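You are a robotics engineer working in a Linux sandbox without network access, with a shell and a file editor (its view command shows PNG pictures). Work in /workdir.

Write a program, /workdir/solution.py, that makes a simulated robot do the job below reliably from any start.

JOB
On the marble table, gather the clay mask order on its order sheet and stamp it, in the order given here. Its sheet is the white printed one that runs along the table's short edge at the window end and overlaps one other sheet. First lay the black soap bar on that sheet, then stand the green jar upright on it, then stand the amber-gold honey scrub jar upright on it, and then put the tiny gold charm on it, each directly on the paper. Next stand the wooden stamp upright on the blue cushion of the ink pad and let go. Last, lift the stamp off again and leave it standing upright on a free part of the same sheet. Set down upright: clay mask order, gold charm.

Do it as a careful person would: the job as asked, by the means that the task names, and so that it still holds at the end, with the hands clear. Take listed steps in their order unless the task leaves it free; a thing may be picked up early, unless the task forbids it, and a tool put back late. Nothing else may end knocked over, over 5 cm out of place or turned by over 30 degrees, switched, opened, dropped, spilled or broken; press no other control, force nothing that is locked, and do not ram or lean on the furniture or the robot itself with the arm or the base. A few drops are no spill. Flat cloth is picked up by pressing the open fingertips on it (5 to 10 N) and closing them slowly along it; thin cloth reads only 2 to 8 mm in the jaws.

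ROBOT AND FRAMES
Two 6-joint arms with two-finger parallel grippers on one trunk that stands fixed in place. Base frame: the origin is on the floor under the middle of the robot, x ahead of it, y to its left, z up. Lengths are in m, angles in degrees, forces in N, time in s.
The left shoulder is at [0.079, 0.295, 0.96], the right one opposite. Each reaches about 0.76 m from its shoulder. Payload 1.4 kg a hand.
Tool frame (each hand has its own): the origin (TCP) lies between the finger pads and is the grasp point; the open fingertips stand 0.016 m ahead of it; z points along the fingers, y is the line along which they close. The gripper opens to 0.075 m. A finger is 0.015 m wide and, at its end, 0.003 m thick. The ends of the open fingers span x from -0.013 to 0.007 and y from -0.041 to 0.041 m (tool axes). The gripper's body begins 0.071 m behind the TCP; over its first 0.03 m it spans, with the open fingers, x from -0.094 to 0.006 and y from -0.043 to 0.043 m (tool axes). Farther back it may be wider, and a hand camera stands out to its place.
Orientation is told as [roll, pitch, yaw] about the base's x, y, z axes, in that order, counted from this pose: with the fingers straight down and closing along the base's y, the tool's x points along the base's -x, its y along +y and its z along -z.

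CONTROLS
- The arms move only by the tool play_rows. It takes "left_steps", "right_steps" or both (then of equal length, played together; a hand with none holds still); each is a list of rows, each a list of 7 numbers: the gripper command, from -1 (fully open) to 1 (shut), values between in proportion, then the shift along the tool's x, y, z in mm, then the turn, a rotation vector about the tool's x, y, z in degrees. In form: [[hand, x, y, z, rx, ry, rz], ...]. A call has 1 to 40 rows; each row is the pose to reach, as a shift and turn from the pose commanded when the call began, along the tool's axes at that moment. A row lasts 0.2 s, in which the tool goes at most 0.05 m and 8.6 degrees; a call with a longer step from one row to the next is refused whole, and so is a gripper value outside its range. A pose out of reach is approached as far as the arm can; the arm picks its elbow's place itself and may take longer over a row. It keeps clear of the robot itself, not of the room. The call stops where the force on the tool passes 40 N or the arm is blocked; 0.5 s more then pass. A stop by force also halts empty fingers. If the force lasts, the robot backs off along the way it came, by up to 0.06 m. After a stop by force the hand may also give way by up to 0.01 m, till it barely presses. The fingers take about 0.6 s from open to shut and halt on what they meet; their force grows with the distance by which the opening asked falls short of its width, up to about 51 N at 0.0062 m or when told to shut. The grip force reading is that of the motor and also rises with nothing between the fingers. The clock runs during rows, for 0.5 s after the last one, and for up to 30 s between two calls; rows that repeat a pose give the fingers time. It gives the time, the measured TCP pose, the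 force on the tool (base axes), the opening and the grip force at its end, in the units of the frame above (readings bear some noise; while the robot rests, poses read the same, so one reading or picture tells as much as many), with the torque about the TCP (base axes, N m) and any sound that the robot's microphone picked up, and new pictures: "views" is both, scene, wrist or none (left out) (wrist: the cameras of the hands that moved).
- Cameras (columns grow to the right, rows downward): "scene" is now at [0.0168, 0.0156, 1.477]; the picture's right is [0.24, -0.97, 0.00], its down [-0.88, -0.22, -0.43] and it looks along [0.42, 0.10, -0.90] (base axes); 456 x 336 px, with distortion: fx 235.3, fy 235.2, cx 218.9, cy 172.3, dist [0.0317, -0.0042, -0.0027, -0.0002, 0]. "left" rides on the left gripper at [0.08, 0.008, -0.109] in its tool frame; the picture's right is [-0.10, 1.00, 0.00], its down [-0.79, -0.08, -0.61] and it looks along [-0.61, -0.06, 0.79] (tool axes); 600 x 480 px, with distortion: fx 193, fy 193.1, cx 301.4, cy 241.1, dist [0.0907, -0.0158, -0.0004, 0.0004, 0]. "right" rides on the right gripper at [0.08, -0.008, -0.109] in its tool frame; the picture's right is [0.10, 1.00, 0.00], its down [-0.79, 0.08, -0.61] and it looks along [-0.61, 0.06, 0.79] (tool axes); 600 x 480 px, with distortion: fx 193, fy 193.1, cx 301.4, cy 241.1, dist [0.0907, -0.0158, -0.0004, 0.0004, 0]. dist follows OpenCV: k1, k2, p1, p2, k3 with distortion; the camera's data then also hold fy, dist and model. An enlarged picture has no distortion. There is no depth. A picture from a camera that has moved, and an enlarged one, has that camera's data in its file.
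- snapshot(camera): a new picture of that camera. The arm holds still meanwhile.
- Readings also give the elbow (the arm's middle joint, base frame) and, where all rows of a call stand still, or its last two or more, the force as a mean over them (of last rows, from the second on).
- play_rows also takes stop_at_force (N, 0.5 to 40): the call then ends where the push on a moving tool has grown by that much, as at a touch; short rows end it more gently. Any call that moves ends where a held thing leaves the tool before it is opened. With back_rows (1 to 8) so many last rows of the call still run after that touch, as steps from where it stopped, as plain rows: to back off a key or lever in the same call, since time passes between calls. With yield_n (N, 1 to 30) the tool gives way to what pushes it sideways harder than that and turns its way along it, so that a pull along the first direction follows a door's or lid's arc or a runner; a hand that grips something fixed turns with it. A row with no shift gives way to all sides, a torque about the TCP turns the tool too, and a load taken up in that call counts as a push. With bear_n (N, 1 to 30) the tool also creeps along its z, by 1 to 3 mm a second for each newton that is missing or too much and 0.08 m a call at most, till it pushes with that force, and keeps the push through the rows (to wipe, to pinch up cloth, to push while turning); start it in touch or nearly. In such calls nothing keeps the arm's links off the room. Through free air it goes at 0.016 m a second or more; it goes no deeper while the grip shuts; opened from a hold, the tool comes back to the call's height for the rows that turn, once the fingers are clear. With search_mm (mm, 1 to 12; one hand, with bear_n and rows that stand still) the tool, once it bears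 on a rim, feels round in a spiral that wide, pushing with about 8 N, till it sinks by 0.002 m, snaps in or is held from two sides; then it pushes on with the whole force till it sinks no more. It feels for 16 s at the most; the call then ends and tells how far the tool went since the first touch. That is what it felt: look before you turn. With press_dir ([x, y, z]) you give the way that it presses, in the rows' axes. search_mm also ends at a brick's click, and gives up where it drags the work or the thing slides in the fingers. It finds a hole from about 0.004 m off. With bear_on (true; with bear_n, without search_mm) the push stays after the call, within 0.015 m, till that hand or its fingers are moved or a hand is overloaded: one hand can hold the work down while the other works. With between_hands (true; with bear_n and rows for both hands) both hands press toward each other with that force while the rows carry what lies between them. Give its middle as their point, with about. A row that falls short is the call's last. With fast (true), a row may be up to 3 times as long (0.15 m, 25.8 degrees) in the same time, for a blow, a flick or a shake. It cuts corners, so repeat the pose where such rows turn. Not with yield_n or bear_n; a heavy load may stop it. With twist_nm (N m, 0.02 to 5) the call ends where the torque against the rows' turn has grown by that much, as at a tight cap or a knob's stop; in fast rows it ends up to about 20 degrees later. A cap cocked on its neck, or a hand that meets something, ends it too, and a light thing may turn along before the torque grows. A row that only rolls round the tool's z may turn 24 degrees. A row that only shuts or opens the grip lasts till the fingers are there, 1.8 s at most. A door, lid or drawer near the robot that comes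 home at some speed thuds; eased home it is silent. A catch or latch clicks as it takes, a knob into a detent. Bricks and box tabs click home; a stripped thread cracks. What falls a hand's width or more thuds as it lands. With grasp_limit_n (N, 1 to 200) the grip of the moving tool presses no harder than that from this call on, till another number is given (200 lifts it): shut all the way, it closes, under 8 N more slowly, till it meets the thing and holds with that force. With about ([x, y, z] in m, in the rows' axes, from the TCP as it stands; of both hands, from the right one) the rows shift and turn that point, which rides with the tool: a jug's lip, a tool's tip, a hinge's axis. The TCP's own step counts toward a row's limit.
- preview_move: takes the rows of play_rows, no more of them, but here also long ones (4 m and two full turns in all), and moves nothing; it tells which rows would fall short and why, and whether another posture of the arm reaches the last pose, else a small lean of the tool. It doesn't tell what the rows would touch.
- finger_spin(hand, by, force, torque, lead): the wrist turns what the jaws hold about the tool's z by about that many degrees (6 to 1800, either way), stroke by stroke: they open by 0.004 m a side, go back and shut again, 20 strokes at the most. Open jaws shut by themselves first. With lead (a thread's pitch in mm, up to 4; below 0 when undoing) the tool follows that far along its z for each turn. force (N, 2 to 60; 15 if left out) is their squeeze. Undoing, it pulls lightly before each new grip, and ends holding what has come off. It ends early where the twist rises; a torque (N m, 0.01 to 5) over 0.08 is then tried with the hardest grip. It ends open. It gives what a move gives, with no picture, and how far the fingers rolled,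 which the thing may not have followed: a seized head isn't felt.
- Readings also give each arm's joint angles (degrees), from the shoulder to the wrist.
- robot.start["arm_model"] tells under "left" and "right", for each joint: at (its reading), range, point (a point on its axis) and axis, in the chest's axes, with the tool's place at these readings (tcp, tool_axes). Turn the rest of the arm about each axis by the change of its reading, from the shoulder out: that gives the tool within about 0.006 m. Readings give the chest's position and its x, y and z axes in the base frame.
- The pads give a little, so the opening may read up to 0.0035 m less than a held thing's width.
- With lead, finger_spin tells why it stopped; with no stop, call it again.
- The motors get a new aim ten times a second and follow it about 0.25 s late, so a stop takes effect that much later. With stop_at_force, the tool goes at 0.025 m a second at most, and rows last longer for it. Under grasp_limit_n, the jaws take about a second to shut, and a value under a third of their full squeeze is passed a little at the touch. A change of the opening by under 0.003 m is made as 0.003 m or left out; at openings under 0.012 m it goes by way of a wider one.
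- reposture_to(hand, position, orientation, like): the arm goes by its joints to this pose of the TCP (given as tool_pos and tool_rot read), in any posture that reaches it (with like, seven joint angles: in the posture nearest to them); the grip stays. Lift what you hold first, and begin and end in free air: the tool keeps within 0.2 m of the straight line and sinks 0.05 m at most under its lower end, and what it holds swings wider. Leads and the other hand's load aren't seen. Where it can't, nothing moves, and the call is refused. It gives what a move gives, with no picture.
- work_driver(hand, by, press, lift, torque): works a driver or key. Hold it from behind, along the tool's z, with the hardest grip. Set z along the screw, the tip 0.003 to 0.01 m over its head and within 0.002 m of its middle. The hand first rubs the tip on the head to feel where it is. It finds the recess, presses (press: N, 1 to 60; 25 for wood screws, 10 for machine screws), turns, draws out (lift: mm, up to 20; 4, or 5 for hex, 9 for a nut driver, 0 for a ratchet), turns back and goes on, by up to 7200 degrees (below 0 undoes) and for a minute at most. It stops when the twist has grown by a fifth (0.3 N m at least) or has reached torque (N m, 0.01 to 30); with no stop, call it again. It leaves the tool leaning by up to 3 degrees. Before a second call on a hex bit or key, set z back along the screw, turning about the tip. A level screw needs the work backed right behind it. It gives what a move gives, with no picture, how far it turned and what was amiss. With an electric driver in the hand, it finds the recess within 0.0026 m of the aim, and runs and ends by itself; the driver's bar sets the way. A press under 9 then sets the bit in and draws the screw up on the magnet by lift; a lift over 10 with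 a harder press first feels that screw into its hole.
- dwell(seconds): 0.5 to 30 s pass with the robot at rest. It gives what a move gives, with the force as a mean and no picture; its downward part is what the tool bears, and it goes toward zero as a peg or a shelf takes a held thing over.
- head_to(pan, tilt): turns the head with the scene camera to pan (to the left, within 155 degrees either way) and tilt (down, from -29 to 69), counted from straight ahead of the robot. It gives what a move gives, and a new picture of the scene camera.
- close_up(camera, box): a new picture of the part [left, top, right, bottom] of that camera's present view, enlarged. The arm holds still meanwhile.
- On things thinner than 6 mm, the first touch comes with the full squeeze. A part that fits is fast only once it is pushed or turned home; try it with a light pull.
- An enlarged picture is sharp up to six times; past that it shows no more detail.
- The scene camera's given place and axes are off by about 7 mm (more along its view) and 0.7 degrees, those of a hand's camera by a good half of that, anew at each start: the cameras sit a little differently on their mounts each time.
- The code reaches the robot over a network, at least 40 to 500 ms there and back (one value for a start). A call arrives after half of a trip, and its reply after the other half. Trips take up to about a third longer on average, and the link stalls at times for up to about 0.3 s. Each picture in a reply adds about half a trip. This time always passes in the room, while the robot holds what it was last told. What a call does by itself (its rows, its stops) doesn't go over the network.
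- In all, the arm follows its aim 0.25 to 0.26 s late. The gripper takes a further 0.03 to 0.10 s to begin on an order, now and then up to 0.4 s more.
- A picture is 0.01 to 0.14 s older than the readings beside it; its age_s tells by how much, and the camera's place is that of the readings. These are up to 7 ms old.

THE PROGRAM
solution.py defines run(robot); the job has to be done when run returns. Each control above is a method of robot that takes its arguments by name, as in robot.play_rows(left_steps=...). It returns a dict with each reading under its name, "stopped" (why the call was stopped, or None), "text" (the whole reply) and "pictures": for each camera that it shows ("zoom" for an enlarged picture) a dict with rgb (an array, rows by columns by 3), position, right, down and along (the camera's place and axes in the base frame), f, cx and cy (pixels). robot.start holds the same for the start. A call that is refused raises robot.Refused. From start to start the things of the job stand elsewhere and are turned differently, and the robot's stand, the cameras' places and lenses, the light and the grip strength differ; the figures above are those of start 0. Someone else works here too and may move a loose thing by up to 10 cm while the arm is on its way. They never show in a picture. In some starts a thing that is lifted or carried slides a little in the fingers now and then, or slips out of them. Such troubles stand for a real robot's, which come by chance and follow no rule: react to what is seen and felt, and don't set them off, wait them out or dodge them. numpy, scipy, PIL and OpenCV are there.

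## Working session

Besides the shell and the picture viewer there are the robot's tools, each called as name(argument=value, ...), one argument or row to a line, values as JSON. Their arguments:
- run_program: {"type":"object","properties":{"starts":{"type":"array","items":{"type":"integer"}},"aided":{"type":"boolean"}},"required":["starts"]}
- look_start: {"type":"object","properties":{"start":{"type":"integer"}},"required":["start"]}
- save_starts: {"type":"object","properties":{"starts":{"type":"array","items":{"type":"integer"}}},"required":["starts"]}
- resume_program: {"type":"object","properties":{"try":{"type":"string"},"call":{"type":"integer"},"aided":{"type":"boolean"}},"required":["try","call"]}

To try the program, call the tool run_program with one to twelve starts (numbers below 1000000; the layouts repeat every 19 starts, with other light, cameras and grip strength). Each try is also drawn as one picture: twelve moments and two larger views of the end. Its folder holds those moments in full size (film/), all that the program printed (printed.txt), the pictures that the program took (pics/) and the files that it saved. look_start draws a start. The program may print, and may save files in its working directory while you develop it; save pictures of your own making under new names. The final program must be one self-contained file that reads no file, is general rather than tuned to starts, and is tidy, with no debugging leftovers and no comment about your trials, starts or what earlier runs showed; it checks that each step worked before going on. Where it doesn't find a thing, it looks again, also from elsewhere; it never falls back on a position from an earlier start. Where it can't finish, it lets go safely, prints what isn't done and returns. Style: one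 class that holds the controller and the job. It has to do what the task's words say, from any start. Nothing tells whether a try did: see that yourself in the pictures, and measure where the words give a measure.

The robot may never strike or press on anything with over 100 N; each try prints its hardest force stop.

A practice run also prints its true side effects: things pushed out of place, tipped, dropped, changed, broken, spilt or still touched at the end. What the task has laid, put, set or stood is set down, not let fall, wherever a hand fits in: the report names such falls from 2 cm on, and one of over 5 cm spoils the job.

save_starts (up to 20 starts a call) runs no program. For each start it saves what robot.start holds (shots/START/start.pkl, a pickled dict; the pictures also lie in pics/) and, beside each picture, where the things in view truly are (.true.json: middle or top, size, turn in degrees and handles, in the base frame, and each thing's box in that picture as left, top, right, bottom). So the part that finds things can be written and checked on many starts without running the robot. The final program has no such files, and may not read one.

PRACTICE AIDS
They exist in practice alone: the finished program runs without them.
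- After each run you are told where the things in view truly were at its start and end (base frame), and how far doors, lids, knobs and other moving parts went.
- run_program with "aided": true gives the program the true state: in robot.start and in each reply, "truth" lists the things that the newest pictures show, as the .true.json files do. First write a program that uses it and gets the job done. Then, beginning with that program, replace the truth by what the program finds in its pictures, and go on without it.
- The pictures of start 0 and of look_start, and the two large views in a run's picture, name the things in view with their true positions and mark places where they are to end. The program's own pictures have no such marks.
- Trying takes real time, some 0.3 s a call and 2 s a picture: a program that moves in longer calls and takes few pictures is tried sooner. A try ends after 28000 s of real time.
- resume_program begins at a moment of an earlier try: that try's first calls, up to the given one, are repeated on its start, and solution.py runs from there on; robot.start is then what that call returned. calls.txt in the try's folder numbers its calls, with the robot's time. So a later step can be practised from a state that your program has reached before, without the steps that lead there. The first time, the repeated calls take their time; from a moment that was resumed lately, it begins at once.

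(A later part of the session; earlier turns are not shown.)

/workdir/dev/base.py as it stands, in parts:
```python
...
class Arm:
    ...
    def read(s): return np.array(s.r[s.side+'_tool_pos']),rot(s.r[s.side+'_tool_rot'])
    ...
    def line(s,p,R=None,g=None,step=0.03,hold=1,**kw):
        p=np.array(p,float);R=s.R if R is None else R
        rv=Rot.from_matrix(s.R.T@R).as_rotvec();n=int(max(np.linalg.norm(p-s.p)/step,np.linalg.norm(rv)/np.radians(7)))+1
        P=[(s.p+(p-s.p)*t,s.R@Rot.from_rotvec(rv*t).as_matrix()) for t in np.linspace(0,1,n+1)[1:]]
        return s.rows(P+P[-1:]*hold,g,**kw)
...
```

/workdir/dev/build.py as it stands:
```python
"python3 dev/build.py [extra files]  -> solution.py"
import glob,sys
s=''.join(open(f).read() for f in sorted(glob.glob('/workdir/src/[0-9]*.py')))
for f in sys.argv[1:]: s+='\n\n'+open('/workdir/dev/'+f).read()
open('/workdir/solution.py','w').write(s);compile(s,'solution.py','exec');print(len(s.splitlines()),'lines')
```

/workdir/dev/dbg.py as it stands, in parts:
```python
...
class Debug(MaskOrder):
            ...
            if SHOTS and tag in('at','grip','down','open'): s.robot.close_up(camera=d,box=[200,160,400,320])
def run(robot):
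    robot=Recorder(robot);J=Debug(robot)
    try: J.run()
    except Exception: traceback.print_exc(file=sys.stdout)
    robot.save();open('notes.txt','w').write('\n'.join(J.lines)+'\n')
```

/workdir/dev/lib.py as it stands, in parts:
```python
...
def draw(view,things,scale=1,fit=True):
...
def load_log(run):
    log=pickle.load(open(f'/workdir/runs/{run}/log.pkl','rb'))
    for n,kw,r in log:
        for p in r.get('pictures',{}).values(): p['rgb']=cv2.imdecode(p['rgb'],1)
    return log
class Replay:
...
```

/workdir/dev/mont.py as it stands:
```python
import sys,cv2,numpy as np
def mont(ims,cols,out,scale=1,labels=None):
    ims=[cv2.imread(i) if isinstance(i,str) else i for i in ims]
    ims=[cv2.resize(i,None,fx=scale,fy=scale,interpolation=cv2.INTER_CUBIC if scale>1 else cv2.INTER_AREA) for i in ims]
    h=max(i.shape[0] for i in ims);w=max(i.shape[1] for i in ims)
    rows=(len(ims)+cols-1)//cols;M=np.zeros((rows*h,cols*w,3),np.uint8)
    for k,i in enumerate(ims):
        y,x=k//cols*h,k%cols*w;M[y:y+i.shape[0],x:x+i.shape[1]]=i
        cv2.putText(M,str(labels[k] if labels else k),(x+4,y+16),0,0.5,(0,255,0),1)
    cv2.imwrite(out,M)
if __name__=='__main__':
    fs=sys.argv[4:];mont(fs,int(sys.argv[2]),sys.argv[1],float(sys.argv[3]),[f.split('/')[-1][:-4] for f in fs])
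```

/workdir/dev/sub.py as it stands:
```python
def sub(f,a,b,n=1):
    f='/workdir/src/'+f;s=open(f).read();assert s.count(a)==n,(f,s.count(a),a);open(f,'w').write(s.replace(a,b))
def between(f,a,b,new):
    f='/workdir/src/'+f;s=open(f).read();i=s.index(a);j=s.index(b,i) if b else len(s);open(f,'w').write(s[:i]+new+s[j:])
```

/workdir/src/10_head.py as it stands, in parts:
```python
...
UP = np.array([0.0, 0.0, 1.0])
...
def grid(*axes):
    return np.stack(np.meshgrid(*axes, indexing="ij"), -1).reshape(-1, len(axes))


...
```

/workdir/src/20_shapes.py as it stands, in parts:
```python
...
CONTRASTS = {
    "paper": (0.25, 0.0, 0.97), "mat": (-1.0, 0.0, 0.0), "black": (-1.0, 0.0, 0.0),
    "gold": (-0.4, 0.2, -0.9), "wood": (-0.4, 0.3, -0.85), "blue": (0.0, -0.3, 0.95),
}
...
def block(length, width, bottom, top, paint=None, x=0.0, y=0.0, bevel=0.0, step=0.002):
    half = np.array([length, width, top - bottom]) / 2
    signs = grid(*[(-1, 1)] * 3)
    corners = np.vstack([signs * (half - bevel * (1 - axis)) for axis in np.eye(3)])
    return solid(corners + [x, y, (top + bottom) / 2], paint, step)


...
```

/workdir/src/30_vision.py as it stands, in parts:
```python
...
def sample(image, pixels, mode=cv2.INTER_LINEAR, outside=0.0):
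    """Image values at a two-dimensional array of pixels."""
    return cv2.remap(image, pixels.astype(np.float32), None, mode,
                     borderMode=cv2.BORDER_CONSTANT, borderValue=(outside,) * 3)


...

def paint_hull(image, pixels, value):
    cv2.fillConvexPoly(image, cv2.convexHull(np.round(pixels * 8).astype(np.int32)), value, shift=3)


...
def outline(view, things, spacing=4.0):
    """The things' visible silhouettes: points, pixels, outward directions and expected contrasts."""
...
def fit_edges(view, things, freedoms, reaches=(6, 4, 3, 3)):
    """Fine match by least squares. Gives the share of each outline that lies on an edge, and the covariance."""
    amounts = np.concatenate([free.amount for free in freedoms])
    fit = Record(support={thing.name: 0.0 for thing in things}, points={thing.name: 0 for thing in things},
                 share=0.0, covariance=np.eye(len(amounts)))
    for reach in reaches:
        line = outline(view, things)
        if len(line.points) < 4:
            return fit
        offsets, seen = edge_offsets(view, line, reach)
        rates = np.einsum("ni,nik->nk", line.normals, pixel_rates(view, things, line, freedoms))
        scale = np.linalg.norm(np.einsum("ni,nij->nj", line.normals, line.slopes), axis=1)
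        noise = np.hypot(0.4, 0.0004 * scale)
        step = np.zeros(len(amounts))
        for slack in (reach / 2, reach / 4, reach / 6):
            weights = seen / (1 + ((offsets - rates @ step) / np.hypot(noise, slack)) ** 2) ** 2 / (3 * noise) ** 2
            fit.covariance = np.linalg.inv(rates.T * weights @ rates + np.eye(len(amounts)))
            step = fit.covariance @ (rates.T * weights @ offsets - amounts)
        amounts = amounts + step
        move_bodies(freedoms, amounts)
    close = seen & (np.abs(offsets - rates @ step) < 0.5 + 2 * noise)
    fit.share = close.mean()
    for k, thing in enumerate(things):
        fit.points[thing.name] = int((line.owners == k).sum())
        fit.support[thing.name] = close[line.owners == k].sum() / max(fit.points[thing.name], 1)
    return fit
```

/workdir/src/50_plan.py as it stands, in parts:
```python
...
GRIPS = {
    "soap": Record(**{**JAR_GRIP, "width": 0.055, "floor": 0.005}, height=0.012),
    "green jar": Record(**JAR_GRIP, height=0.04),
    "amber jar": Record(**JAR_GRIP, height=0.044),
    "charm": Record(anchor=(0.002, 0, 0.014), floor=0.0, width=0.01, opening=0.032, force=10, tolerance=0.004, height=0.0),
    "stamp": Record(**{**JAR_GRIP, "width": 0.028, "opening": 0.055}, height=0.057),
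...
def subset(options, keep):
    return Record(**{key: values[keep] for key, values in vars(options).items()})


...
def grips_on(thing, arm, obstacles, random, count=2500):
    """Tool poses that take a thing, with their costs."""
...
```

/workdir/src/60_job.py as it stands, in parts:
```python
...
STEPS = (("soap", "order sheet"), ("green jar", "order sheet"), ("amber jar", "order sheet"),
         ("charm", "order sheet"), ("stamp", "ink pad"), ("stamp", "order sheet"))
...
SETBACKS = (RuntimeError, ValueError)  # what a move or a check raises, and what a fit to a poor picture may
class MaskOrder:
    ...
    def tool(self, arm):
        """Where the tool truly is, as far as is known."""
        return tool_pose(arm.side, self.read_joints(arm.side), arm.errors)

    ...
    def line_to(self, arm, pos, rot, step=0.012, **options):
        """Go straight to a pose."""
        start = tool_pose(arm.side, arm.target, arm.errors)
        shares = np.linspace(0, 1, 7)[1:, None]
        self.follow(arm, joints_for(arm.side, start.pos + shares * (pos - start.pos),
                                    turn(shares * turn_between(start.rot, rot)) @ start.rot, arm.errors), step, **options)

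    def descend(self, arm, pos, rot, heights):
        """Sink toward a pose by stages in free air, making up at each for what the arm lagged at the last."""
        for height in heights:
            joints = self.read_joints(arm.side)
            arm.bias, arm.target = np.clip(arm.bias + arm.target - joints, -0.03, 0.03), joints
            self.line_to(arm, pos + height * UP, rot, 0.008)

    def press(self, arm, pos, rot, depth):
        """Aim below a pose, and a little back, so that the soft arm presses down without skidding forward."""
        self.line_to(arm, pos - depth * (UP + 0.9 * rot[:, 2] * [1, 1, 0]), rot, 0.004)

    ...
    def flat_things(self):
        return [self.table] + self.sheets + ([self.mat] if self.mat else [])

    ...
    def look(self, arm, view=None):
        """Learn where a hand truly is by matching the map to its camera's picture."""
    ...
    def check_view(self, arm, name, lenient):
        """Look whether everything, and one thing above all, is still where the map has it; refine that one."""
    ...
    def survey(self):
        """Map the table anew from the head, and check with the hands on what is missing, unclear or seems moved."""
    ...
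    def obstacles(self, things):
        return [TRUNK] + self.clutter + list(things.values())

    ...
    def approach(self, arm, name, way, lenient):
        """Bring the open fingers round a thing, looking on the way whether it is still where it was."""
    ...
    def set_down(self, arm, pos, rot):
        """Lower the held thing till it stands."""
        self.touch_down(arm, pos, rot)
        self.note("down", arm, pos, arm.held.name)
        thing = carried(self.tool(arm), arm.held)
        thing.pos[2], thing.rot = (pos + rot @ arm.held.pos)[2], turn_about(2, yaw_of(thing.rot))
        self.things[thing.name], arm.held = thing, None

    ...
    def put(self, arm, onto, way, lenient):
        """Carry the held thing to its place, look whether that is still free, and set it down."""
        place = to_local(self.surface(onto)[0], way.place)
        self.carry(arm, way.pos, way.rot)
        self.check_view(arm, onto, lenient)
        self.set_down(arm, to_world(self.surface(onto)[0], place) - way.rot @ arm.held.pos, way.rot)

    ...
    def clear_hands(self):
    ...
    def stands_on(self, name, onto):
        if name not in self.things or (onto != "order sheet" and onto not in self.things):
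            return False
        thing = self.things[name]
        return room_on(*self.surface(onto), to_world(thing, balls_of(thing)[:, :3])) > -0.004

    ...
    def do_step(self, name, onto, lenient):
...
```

```bash
cd /workdir; grep -v touch runs/047_start73/notes.txt | cut -c1-215 | awk 'NR<=14 || /look/ && /order/ || /PLAN/ || /not where/ || /left the/' | grep -v MAP | tail -62
```

```text
[30]  look 0.88 [0.6 0.3 0.1] [ 0.8  0.9 -0.7] table 0.9/139 soap 0.8/104 charm 1.0/23 [-0.   0.3]
[32]  look 0.84 [ 0.  -0.1  0. ] [ 0.7 -0.2 -0. ] table 0.7/123 order 0.9/10 soap 1.0/99 charm 1.0/19 [ 0.7 -0.5]
[35]  look 0.75 [-0.1  0.1  0.1] [ 0.   0.8 -0.9] table 0.6/99 order 1.0/9 soap 0.8/75 charm 1.0/20 [ 0.2 -0.2]
[35]   at soap [-0.5  0.6  0.9] F [-0.6, 0.2, 1.8] w 0.075 0.1
[36]   grip soap [-0.3  0.1 -1.1] F [0.3, 0.5, 2.3] w 0.0552 23.6
[37]   the right arm didn't get there: stopped in row 6 (right hand): the held thing left the tool; the commanded pose is now the measured one
[42]   open  [0. 0. 0.] F [-1.5, -0.6, 0.0] w 0.0748 0.2
[50] PLAN soap right cost 3.0 tilt 37 to [620.03 -32.36]
[52]  look 0.91 [ 0.1  0.  -0.1] [ 0.3 -1.5  0.5] table 0.9/132 order 0.8/15 other 0.6/8 soap 0.9/120 charm 1.0/15 [ 0.5 -0.2]
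[54]  look 0.78 [ 0.  -0.1  0. ] [-0.1  0.2  0.5] table 0.7/110 order 0.7/29 soap 0.8/104 charm 1.0/17 [ 0.3 -0.1]
[57]  look 0.78 [0.  0.  0.1] [-0.4  1.8 -0.5] table 0.7/98 order 0.8/20 soap 0.8/107 charm 1.0/17 [ 0.3 -0.4]
[61]  look 0.83 [-0.3 -0.2 -0.6] [ 1.6 -4.4 -1.4] table 0.7/109 order 1.0/175 other 0.2/45 place 0.9/40 green 0.9/66 cream 0.8/70 stamp 0.9/10 charm 1.0/28 
[80] PLAN green jar left cost 0.8 tilt 31 to [569.89  20.05]
[82]  look 0.83 [0.4 0.1 0.1] [-1.   5.9 -0.3] table 0.8/103 order 1.0/71 other 0.6/98 green 0.8/134 amber 1.0/84 soap 0.9/73 charm 0.0/3 [ 0.2 -0.5]
[84]  look 0.8 [-0.   0.  -0.1] [ 0.2  0.3 -0.4] table 0.8/86 order 0.9/53 other 0.5/99 green 0.8/124 amber 1.0/115 soap 0.9/75 [-0.3  0.5]
[87]  look 0.82 [-0.  -0.1 -0.1] [ 0.2 -0.9 -1.3] table 0.7/64 order 1.0/43 other 0.5/77 green 0.8/99 amber 1.0/135 soap 0.9/76 [-0.  -0.1]
[92]  look 0.7 [-0.3  0.  -0.3] [-1.2 -2.2  1. ] table 0.8/109 order 1.0/58 other 0.4/157 place 0.9/38 amber 0.9/72 
[107] PLAN amber jar left cost 0.9 tilt 18 to [564.23 164.38]
[109]  look 0.82 [-0.  -0.1  0.3] [2.3 0.9 0.8] table 0.6/92 order 1.0/159 other 0.4/49 place 1.0/103 green 0.9/42 amber 0.7/129 soap 0.9/32 stamp 0.8/114 charm 1.0/4 [0.8 0.3]
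[111]  look 0.77 [ 0.1 -0.1 -0. ] [ 0.3 -0.  -0.1] table 0.6/82 order 0.7/133 other 0.4/42 place 1.0/92 green 0.8/36 amber 0.8/132 soap 1.0/30 stamp 0.9/143 charm 1.0/5 [ 0.1 -0.6]
[114]  look 0.82 [-0.   0.  -0.2] [-1.1 -1.2 -0.3] table 0.8/76 order 0.9/123 other 0.5/39 place 1.0/80 green 0.6/22 amber 0.7/133 soap 1.0/14 stamp 0.8/110 [ 0.2 -0.3]
[118]  look 0.8 [-0.3  0.  -0. ] [-0.3 -1.1  0.6] table 0.7/96 order 0.7/166 other 0.8/29 place 1.0/116 green 0.9/53 stamp 0.8/72 
[133] PLAN charm right cost 1.2 tilt 44 to [502.73  55.28]
[135]  look 0.83 [0.1 0.  0.2] [ 0.6  0.9 -0. ] table 0.7/145 order 1.0/30 other 0.9/63 place 1.0/78 soap 0.8/102 charm 1.0/18 [-0.1  0.4]
[137]  look 0.89 [ 0.2 -0.   0.3] [-1.   1.8  1.1] table 0.8/170 order 1.0/50 other 0.8/43 place 1.0/73 soap 0.9/117 charm 1.0/13 [ 0.3 -0.3]
[142]  look 0.69 [-0.1 -0.  -0.1] [ 0.2 -0.9 -0.5] table 0.8/171 order 1.0/39 other 0.7/38 place 0.4/35 soap 0.4/105 charm 1.0/14 [-0.1  0. ]
[146]  look 0.83 [-0.3 -0.2 -0.1] [ 1.  -1.8 -0.6] table 0.7/141 order 1.0/172 other 0.4/58 place 0.9/62 ink p 0.8/17 green 0.9/99 amber 0.8/66 cream 0.9/55 soap 1.0/74 stamp 0.7/134 
[161] PLAN stamp left cost 1.9 tilt 9 to [341.29 282.91]
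[163]  look 0.77 [ 0.  -0.2  0.3] [0.2 0.1 1.9] table 0.9/146 order 0.2/82 other 0.0/8 place 1.0/94 ink p 0.7/192 green 0.8/60 amber 0.9/69 cream 0.9/109 soap 0.9/27 stamp 0.9/76 charm 0.7/7 [ 0.5 -0.9]
[165]  look 0.78 [0.  0.  0.1] [0.9 0.6 0.2] table 0.9/149 order 0.3/79 other 0.0/9 place 0.9/92 ink p 0.7/215 green 0.7/41 amber 0.8/70 cream 1.0/112 soap 1.0/21 stamp 0.9/86 charm 0.7/11 [ 0.5 -0.2]
[168]  look 0.72 [-0.2  0.1 -0.1] [-0.  -0.   0.1] table 0.8/141 order 0.2/77 other 0.0/9 place 0.9/80 ink p 0.7/216 green 0.2/18 amber 0.5/35 cream 0.9/130 soap 1.0/24 stamp 0.9/93 charm 0.5/11 [0.1 0.1]
[172]  look 0.9 [-0.  -0.1 -0.2] [1.5 0.1 1.9] table 0.9/100 order 0.0/7 other 0.0/3 place 1.0/94 ink p 0.9/246 cream 1.0/122 [ 0. -2.]
[187] PLAN stamp left cost 0.9 tilt 18 to [512.04  97.51]
[189]  look 0.78 [-0.1 -0.1  0.2] [-0.9  0.5  0.4] table 0.8/130 order 0.1/67 place 0.9/67 ink p 0.9/304 green 0.8/44 amber 0.0/2 cream 0.8/38 soap 1.0/14 stamp 0.8/82 charm 1.0/4 [ 0.2 -0.4]
[191]  look 0.78 [-0.1  0.   0. ] [-0.3 -0.2  0.2] table 0.8/137 order 0.1/62 place 0.9/64 ink p 0.9/307 green 0.7/39 cream 0.7/36 soap 1.0/11 stamp 0.8/87 charm 0.8/6 [-0. -0.]
[194]  look 0.79 [ 0.1 -0.1 -0.2] [-0.2 -0.4  0.1] table 0.7/128 order 0.5/60 place 1.0/45 ink p 0.9/301 green 0.6/27 cream 0.1/9 soap 1.0/12 stamp 0.9/94 charm 1.0/8 [ 0.1 -0.1]
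[198]  look 0.63 [0.3 0.6 0. ] [ 0.2  1.4 -3.3] table 0.8/130 order 0.1/155 other 0.5/15 place 1.0/115 green 0.7/78 amber 0.7/98 soap 0.9/33 charm 0.5/10 
[198]   the order sheet is not where it was
[217] PLAN stamp left cost 0.8 tilt 14 to [503.73 106.16]
[219]  look 0.81 [-0.1 -0.   0.4] [0.4 1.7 0.2] table 0.8/127 order 0.9/60 place 0.9/68 ink p 0.9/299 green 0.4/19 amber 0.0/16 cream 0.7/37 soap 0.8/11 stamp 0.9/80 charm 0.7/7 [ 1.4 -0.7]
[221]  look 0.84 [ 0. -0.  0.] [0.2 0.2 0.5] table 0.8/129 order 0.9/63 place 0.9/64 ink p 0.9/303 green 0.2/13 amber 0.7/22 cream 0.8/42 soap 0.8/8 stamp 0.9/80 charm 0.8/6 [0.3 0. ]
[224]  look 0.75 [-0.1  0.1 -0.3] [ 0.  -0.2  0.3] table 0.7/127 order 0.4/53 place 0.8/56 ink p 0.8/315 green 0.0/3 amber 0.0/5 cream 0.3/15 soap 0.2/8 stamp 0.9/92 charm 0.0/3 [0.5 0.6]
[228]  look 0.67 [0.3 0.1 0.2] [-1.5  0.4 -2.5] table 0.8/117 order 0.3/129 other 0.4/23 place 1.0/115 green 0.5/22 amber 0.7/108 soap 0.7/10 charm 0.0/5 
[228]   the order sheet is not where it was
[247] PLAN stamp left cost 0.8 tilt 13 to [495.07  97.85]
[249]  look 0.81 [ 0.1 -0.   0.1] [-0.2  0.4  0.2] table 0.7/124 order 0.6/52 place 0.9/69 ink p 0.9/298 amber 0.7/28 cream 0.8/48 stamp 0.8/78 charm 0.0/3 [ 1.1 -0.4]
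[251]  look 0.79 [ 0.  -0.1  0. ] [-0.5  0.1 -0.2] table 0.8/127 order 0.1/50 place 0.9/66 ink p 0.8/302 amber 0.8/24 cream 0.7/48 stamp 0.9/82 charm 0.0/2 [-0.4 -0.3]
[254]  look 0.77 [-0.1 -0.  -0.3] [ 0.3 -1.   0.4] table 0.7/122 order 0.1/34 place 0.9/63 ink p 0.8/311 amber 0.7/7 cream 0.5/34 stamp 0.9/94 [0.1 0.4]
[258]  look 0.64 [0.3 0.2 0.3] [-0.8  1.3 -1.7] table 0.8/107 order 0.3/125 other 0.5/33 place 1.0/110 green 0.0/6 amber 0.7/114 soap 0.0/3 
[258]   the order sheet is not where it was
[277] PLAN stamp left cost 0.8 tilt 15 to [503.76 106.17]
[279]  look 0.8 [ 0.1 -0.1  0.3] [-0.   0.8 -0.3] table 0.8/123 order 0.6/45 other 0.0/1 place 0.9/81 ink p 0.8/299 amber 0.7/40 cream 0.8/62 stamp 0.9/86 [ 0.6 -0.6]
[281]  look 0.79 [-0.1 -0.   0. ] [ 0.1 -0.3  0.2] table 0.7/122 order 0.8/45 other 0.0/2 place 0.9/82 ink p 0.8/312 amber 0.6/41 cream 0.8/63 stamp 0.9/82 [ 0.1 -0.4]
[284]  look 0.81 [-0.1 -0.1 -0.1] [ 0.5 -0.2  0.2] table 0.7/121 order 0.7/32 place 0.9/75 ink p 0.8/319 amber 0.8/12 cream 0.8/43 stamp 0.9/97 [ 0.1 -0.1]
[288]  look 0.63 [0.2 0.2 0. ] [-0.7  0.2 -0.8] table 0.8/115 order 0.2/136 other 0.4/25 place 1.0/115 green 0.6/21 amber 0.7/107 soap 0.8/9 charm 0.0/3 
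[288]   the order sheet is not where it was
[306] PLAN stamp left cost 0.8 tilt 19 to [495.08  97.86]
[308]  look 0.76 [-0.3 -0.2  0.3] [-0.2  0.5  0.5] table 0.8/138 order 0.1/67 other 0.0/3 place 0.8/70 ink p 0.9/314 green 0.8/55 cream 0.5/30 soap 0.8/16 stamp 0.8/83 charm 0.8/4 [0.8 0. ]
[310]  look 0.81 [-0.1 -0.1  0.1] [0.2 0.  0.5] table 0.8/143 order 0.6/61 other 0.0/2 place 0.8/60 ink p 0.9/321 green 0.8/55 cream 0.5/28 soap 0.9/13 stamp 0.8/85 charm 0.8/6 [ 0.3 -0.3]
[313]  look 0.82 [-0.1  0.1 -0.3] [ 0.3 -0.5  0.4] table 0.7/125 order 0.9/55 place 0.9/43 ink p 0.8/310 green 0.8/40 cream 0.0/4 soap 1.0/11 stamp 0.9/91 charm 0.7/6 [0.4 0.4]
[317]  look 0.6 [0.4 0.2 0.2] [-0.5  0.9 -2. ] table 0.7/121 order 0.1/136 other 0.4/27 place 1.0/121 green 0.6/33 amber 0.7/97 soap 0.9/15 charm 0.0/5 
[317]   the order sheet is not where it was
```

```bash
cd /workdir; python3 - <<'E'
exec(open('/workdir/dev/lib.py').read())
log=load_log('047_start73');ims=[]
for i in (118,163,198,317):
    p=log[i][2]['pictures']['left'];im=np.asarray(p['rgb'])[...,::-1].copy();print(i,np.percentile(im.reshape(-1,3),[50,75,90],axis=0).tolist());ims.append(im)
cv2.imwrite('v/a.png',np.vstack([np.hstack(ims[:2]),np.hstack(ims[2:])]))
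E
```

```text
118 [[121.0, 141.0, 165.0], [238.0, 247.0, 254.0], [255.0, 255.0, 255.0]]
163 [[173.0, 170.0, 190.0], [253.0, 254.0, 255.0], [255.0, 255.0, 255.0]]
198 [[194.0, 202.0, 218.0], [254.0, 255.0, 255.0], [255.0, 255.0, 255.0]]
317 [[148.0, 176.0, 196.0], [254.0, 255.0, 255.0], [255.0, 255.0, 255.0]]
```

View /workdir/v/a.png

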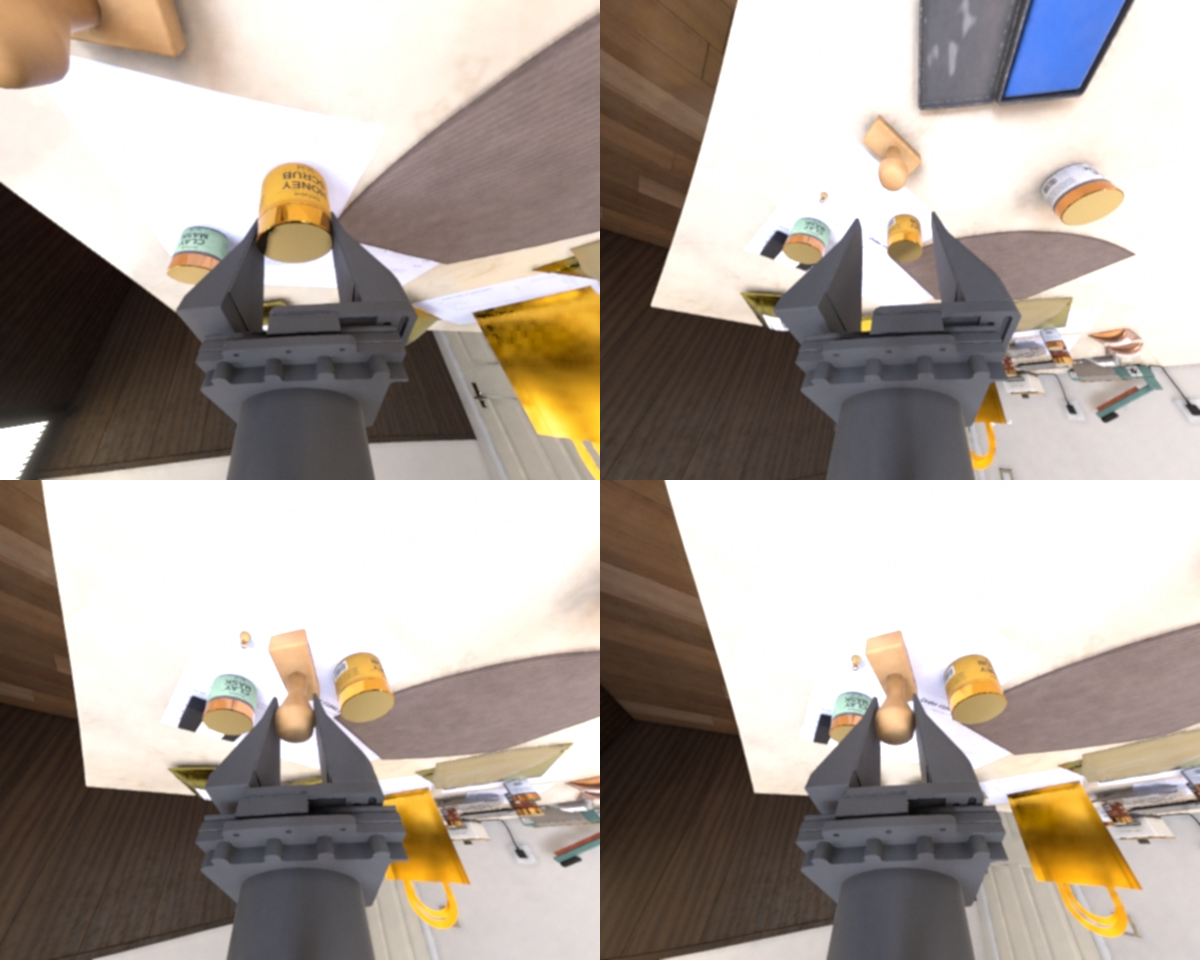

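```bash
cd /workdir; cp -r src src_bak5; cat > /tmp/e.py <<'E'
exec(open('/workdir/dev/sub.py').read())
sub('30_vision.py','''def paint_hull(''','''def in_glare(view, pixels):
    """Whether the picture is burnt out all round each pixel, so that paper can't be told from marble."""
    return sample(view.rgb, pixels + grid((-3, 0, 3), (-3, 0, 3))[:, None]).min((0, 2)) > 243


def paint_hull(''')
sub('30_vision.py','''    fit.share = close.mean()
    for k, thing in enumerate(things):
        fit.points[thing.name] = int((line.owners == k).sum())
''','''    counted = close | ~((line.contrasts == CONTRASTS["paper"]).all(1) & in_glare(view, line.pixels))
    fit.share = close.sum() / max(counted.sum(), 1)
    for k, thing in enumerate(things):
        fit.points[thing.name] = int(counted[line.owners == k].sum())
''')
E
python3 /tmp/e.py
cat > /tmp/rep.py <<'E'
exec(open('/workdir/dev/lib.py').read())
src=open('/workdir/dev/dbg.py').read();exec(src[:src.index('def run(')])
R=Replay(sys.argv[1]);J=Debug(R)
try: J.run()
except (EOFError,AssertionError) as e: print('end',e)
print('\n'.join(l[:200] for l in J.lines if 'look' in l and int(l[1:l.index(']')])>=int(sys.argv[2])))
E
cp /tmp/rep.py dev/rep.py; python3 dev/rep.py 047_start73 108
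```

```text
Setback: the right arm didn't get there: stopped in row 6 (right hand): the held thing left the tool; the commanded pose is now the measured one.
end (199, 'dwell', 'play_rows')
[109]  look 0.84 [-0.  -0.1  0.3] [2.3 0.9 0.8] table 0.6/92 order 1.0/159 other 0.7/31 place 1.0/103 green 0.9/42 amber 0.7/129 soap 0.9/32 stamp 0.8/114 charm 1.0/4 [0.8 0.3]
[111]  look 0.82 [ 0.1 -0.1 -0. ] [ 0.3 -0.  -0.1] table 0.6/82 order 0.8/107 other 0.8/23 place 1.0/92 green 0.8/36 amber 0.8/132 soap 1.0/30 stamp 0.9/143 charm 1.0/5 [ 0.1 -0.6]
[114]  look 0.83 [-0.   0.  -0.2] [-1.1 -1.2 -0.3] table 0.8/76 order 0.9/123 other 0.6/32 place 1.0/80 green 0.6/22 amber 0.7/133 soap 1.0/14 stamp 0.8/110 [ 0.2 -0.3]
[118]  look 0.86 [-0.3  0.  -0. ] [-0.3 -1.1  0.6] table 0.7/96 order 1.0/128 other 0.9/27 place 1.0/116 green 0.9/53 stamp 0.8/72 
[135]  look 0.83 [0.1 0.  0.2] [ 0.6  0.9 -0. ] table 0.7/145 order 1.0/30 other 0.9/63 place 1.0/78 soap 0.8/102 charm 1.0/18 [-0.1  0.4]
[137]  look 0.89 [ 0.2 -0.   0.3] [-1.   1.8  1.1] table 0.8/170 order 1.0/50 other 0.8/43 place 1.0/73 soap 0.9/117 charm 1.0/13 [ 0.3 -0.3]
[142]  look 0.69 [-0.1 -0.  -0.1] [ 0.2 -0.9 -0.5] table 0.8/171 order 1.0/39 other 0.7/38 place 0.4/35 soap 0.4/105 charm 1.0/14 [-0.1  0. ]
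[146]  look 0.83 [-0.3 -0.2 -0.1] [ 1.  -1.8 -0.6] table 0.7/141 order 1.0/172 other 0.4/58 place 0.9/62 ink p 0.8/17 green 0.9/99 amber 0.8/66 cream 0.9/55 soap 1.0/74 stamp 0.7/134 
[163]  look 0.81 [ 0.  -0.2  0.3] [0.2 0.1 1.9] table 0.9/146 order 0.4/39 other 0.0/2 place 1.0/94 ink p 0.7/192 green 0.8/60 amber 0.9/69 cream 0.9/109 soap 0.9/27 stamp 0.9/76 charm 0.7/7 [ 0.5 -0.
[165]  look 0.81 [0.  0.  0.1] [0.9 0.6 0.2] table 0.9/149 order 0.4/52 other 0.0/3 place 0.9/92 ink p 0.7/215 green 0.7/41 amber 0.8/70 cream 1.0/112 soap 1.0/21 stamp 0.9/86 charm 0.7/11 [ 0.5 -0.2]
[168]  look 0.78 [-0.2  0.1 -0.1] [-0.  -0.   0.1] table 0.8/141 order 0.6/22 other 0.0/3 place 0.9/80 ink p 0.7/216 green 0.2/18 amber 0.5/35 cream 0.9/130 soap 1.0/24 stamp 0.9/93 charm 0.5/11 [0.1 
[172]  look 0.9 [-0.  -0.1 -0.2] [1.5 0.1 1.9] table 0.9/100 order 0.0/7 other 0.0/3 place 1.0/94 ink p 0.9/246 cream 1.0/122 [ 0. -2.]
[189]  look 0.84 [-0.1 -0.1  0.2] [-0.9  0.5  0.4] table 0.8/130 order 0.4/9 place 0.9/67 ink p 0.9/304 green 0.8/44 amber 0.0/2 cream 0.8/38 soap 1.0/14 stamp 0.8/82 charm 1.0/4 [ 0.2 -0.4]
[191]  look 0.84 [-0.1  0.   0. ] [-0.3 -0.2  0.2] table 0.8/137 order 0.4/9 place 0.9/64 ink p 0.9/307 green 0.7/39 cream 0.7/36 soap 1.0/11 stamp 0.8/87 charm 0.8/6 [-0. -0.]
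[194]  look 0.82 [ 0.1 -0.1 -0.2] [-0.2 -0.4  0.1] table 0.7/128 order 0.7/39 place 1.0/45 ink p 0.9/301 green 0.6/27 cream 0.1/9 soap 1.0/12 stamp 0.9/94 charm 1.0/8 [ 0.1 -0.1]
[198]  look 0.77 [0.3 0.6 0. ] [ 0.2  1.4 -3.3] table 0.8/130 order 0.4/38 other 0.5/15 place 1.0/115 green 0.7/78 amber 0.7/98 soap 0.9/33 charm 0.5/10 
```

```bash
cd /workdir; cat > /tmp/rep2.py <<'E'
exec(open('/workdir/dev/lib.py').read())
R=Replay(sys.argv[1]);ims=[];want=[int(a) for a in sys.argv[2:]]
class D(MaskOrder):
    def note(s,tag,arm,fit,name):
        if tag=='look' and R.i in want:
            v=fit.view;im=draw(v,s.flat_things()+list(fit.things.values()),2)
            l=outline(v,s.flat_things()+list(fit.things.values()));g=in_glare(v,l.pixels)
            for p in l.pixels[g]: cv2.circle(im,(int(2*p[0]),int(2*p[1])),3,(255,0,0),1)
            ims.append(im[100:660,200:900])
J=D(R)
try: J.run()
except (EOFError,AssertionError) as e: print('end',e)
cv2.imwrite('/workdir/v/a.png',np.hstack(ims))
E
python3 /tmp/rep2.py 047_start73 165 198
```

```text
Setback: the right arm didn't get there: stopped in row 6 (right hand): the held thing left the tool; the commanded pose is now the measured one.
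end (199, 'dwell', 'play_rows')
```

View /workdir/v/a.png

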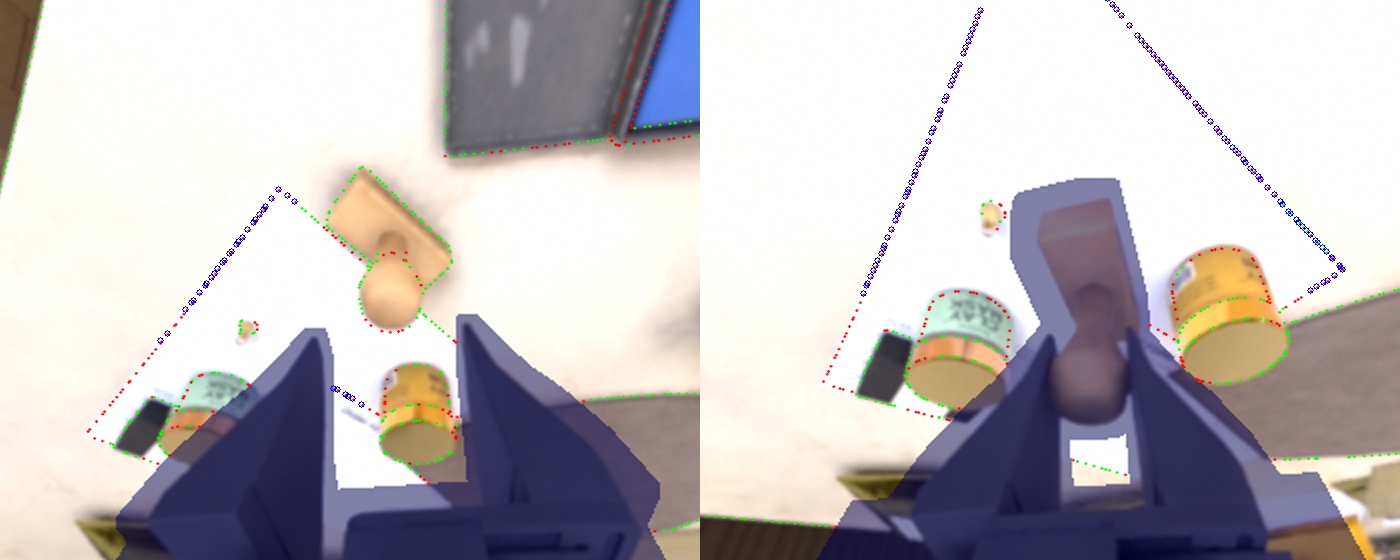

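```bash
cd /workdir; cat > /tmp/e.py <<'E'
exec(open('/workdir/dev/sub.py').read())
sub('30_vision.py','''    """Whether the picture is burnt out all round each pixel, so that paper can't be told from marble."""
    return sample(view.rgb, pixels + grid((-3, 0, 3), (-3, 0, 3))[:, None]).min((0, 2)) > 243
''','''    """Whether the picture is burnt out beside each pixel, which hides or shifts the faint edge of paper."""
    return sample(view.rgb, pixels + grid((-3, 0, 3), (-3, 0, 3))[:, None]).min(-1).max(0) > 250
''')
sub('60_job.py','''        self.check_view(arm, onto, lenient)
        self.set_down(''','''        if lenient:
            self.look(arm)
        else:
            self.check_view(arm, onto, lenient)
        self.set_down(''')
E
python3 /tmp/e.py;  python3 dev/rep.py 047_start73 160 | cut -c1-110
cat > dev/exp.py <<'E'
RANDOM=[False];_transfers=transfers
def transfers(thing,*a,**k):
    ways=_transfers(thing,*a,**k)
    if RANDOM[0] and len(ways.cost):
        ways.cost=ways.cost+np.random.uniform(0,2.5,5000)[ways.spot]-3*np.linalg.norm(ways.place-thing.pos,axis=1)
    return ways
TN={'soap':'soap bar','green jar':'clay mask jar','amber jar':'scrub jar','charm':'small gold charm','stamp':'rubber stamp','sheet':'clay mask order sheet'}
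TRIALS=[('stamp',m) for m in 'CBCBCBCB']+[('charm',m) for m in 'CBCBCB']
class Exp(MaskOrder):
    T={};mode='B';rec=None;home=None
    def call(s,c,**k):
        r=super().call(c,**k)
        for t in r.get('truth',[]): s.T[t['name']]=t
        return r
    def mark(s,tag,arm,pos):
        if s.rec is not None:
            t=s.T[TN[s.rec['name']]];s.rec['marks'].append((tag,float(round(1000*(s.tool(arm).pos-pos)[2],1)),t['centre'],t['tilt'],s.T[TN['sheet']]['own_corners']))
    def touch_down(s,arm,pos,rot):
        if not arm.held or arm.held.name=='soap': return super().touch_down(arm,pos,rot)
        s.descend(arm,pos,rot,[0.016,0.008]);s.mark('pre',arm,pos)
        s.line_to(arm,pos+(0.001 if s.mode=='C' else 0)*UP,rot,0.004);s.mark('at',arm,pos)
        if s.mode=='B':
            s.press(arm,pos,rot,0.002+max(s.tool(arm).pos[2]-pos[2],0));s.mark('press',arm,pos)
    def surface(s,name): return (s.home,[]) if name=='home' else super().surface(name)
    def grasp(s,arm,name,way):
        if name=='charm' and s.home is None: s.home=Record(name='home',pos=s.things[name].pos.copy(),rot=np.eye(3),solids=[block(0.07,0.07,-0.0002,0.0)])
        super().grasp(arm,name,way)
    def go_home(s):
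        GRIPS['charm'].floor=0.0025;s.mode='B';thing=s.things['charm'];others={k:v for k,v in s.things.items() if k!='charm'};found=[]
        for arm in s.arms:
            grips=grips_on(thing,arm,s.obstacles(others),s.random)
            if len(grips.cost): found.append(transfers(thing,arm,grips,s.home,[],s.obstacles(others),s.random))
        ways=Record(**{key:np.concatenate([vars(w)[key] for w in found]) for key in vars(found[0])});way=subset(ways,ways.cost.argmin())
        arm=next(a for a in s.arms if a.side==way.side)
        try: s.approach(arm,'charm',way,False);s.grasp(arm,'charm',way);s.put(arm,'home',way,True)
        except SETBACKS as e: print('home',e)
        GRIPS['charm'].floor=0.0;s.clear_hands();s.survey()
        if s.T[TN['charm']]['tilt']>3: print('home tilt',s.T[TN['charm']]['tilt'])
    def work(s):
        super().work();RANDOM[0]=True;s.out=[]
        for name,mode in TRIALS:
            if name=='charm' and s.stands_on('charm','order sheet'): s.go_home()
            if s.T[TN['charm']]['tilt']>30: break
            s.mode=mode;s.rec=dict(name=name,mode=s.mode,marks=[],before=dict(s.T))
            s.done=[st for st in STEPS if st!=(name,'order sheet')]
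            try: s.do_step(name,'order sheet',False)
            except SETBACKS as e: s.rec['err']=str(e)
            s.clear_hands();s.survey();s.rec['after']=dict(s.T);s.out.append(s.rec);s.rec=None
            import pickle;pickle.dump(s.out,open('exp.pkl','wb'))
        s.done=list(STEPS)
def run(robot): Exp(robot).run()
E
python3 dev/build.py exp.py
```

```text
Setback: the right arm didn't get there: stopped in row 6 (right hand): the held thing left the tool; the comm
end (199, 'dwell', 'play_rows')
[163]  look 0.84 [ 0.  -0.2  0.3] [0.2 0.1 1.9] table 0.9/146 order 1.0/15 place 1.0/94 ink p 0.7/192 green 0.
[165]  look 0.84 [0.  0.  0.1] [0.9 0.6 0.2] table 0.9/149 order 1.0/21 place 0.9/92 ink p 0.7/215 green 0.7/4
[168]  look 0.78 [-0.2  0.1 -0.1] [-0.  -0.   0.1] table 0.8/141 order 0.8/16 other 0.0/1 place 0.9/80 ink p 0
[172]  look 0.91 [-0.  -0.1 -0.2] [1.5 0.1 1.9] table 0.9/100 other 0.0/1 place 1.0/94 ink p 0.9/246 cream 1.0
[189]  look 0.85 [-0.1 -0.1  0.2] [-0.9  0.5  0.4] table 0.8/130 order 0.7/6 place 0.9/67 ink p 0.9/304 green 
[191]  look 0.84 [-0.1  0.   0. ] [-0.3 -0.2  0.2] table 0.8/137 order 0.7/6 place 0.9/64 ink p 0.9/307 green 
[194]  look 0.83 [ 0.1 -0.1 -0.2] [-0.2 -0.4  0.1] table 0.7/128 order 0.9/29 place 1.0/45 ink p 0.9/301 green
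[198]  look 0.81 [0.3 0.6 0. ] [ 0.2  1.4 -3.3] table 0.8/130 order 1.0/16 other 0.6/13 place 1.0/115 green 0.
1497 lines
```

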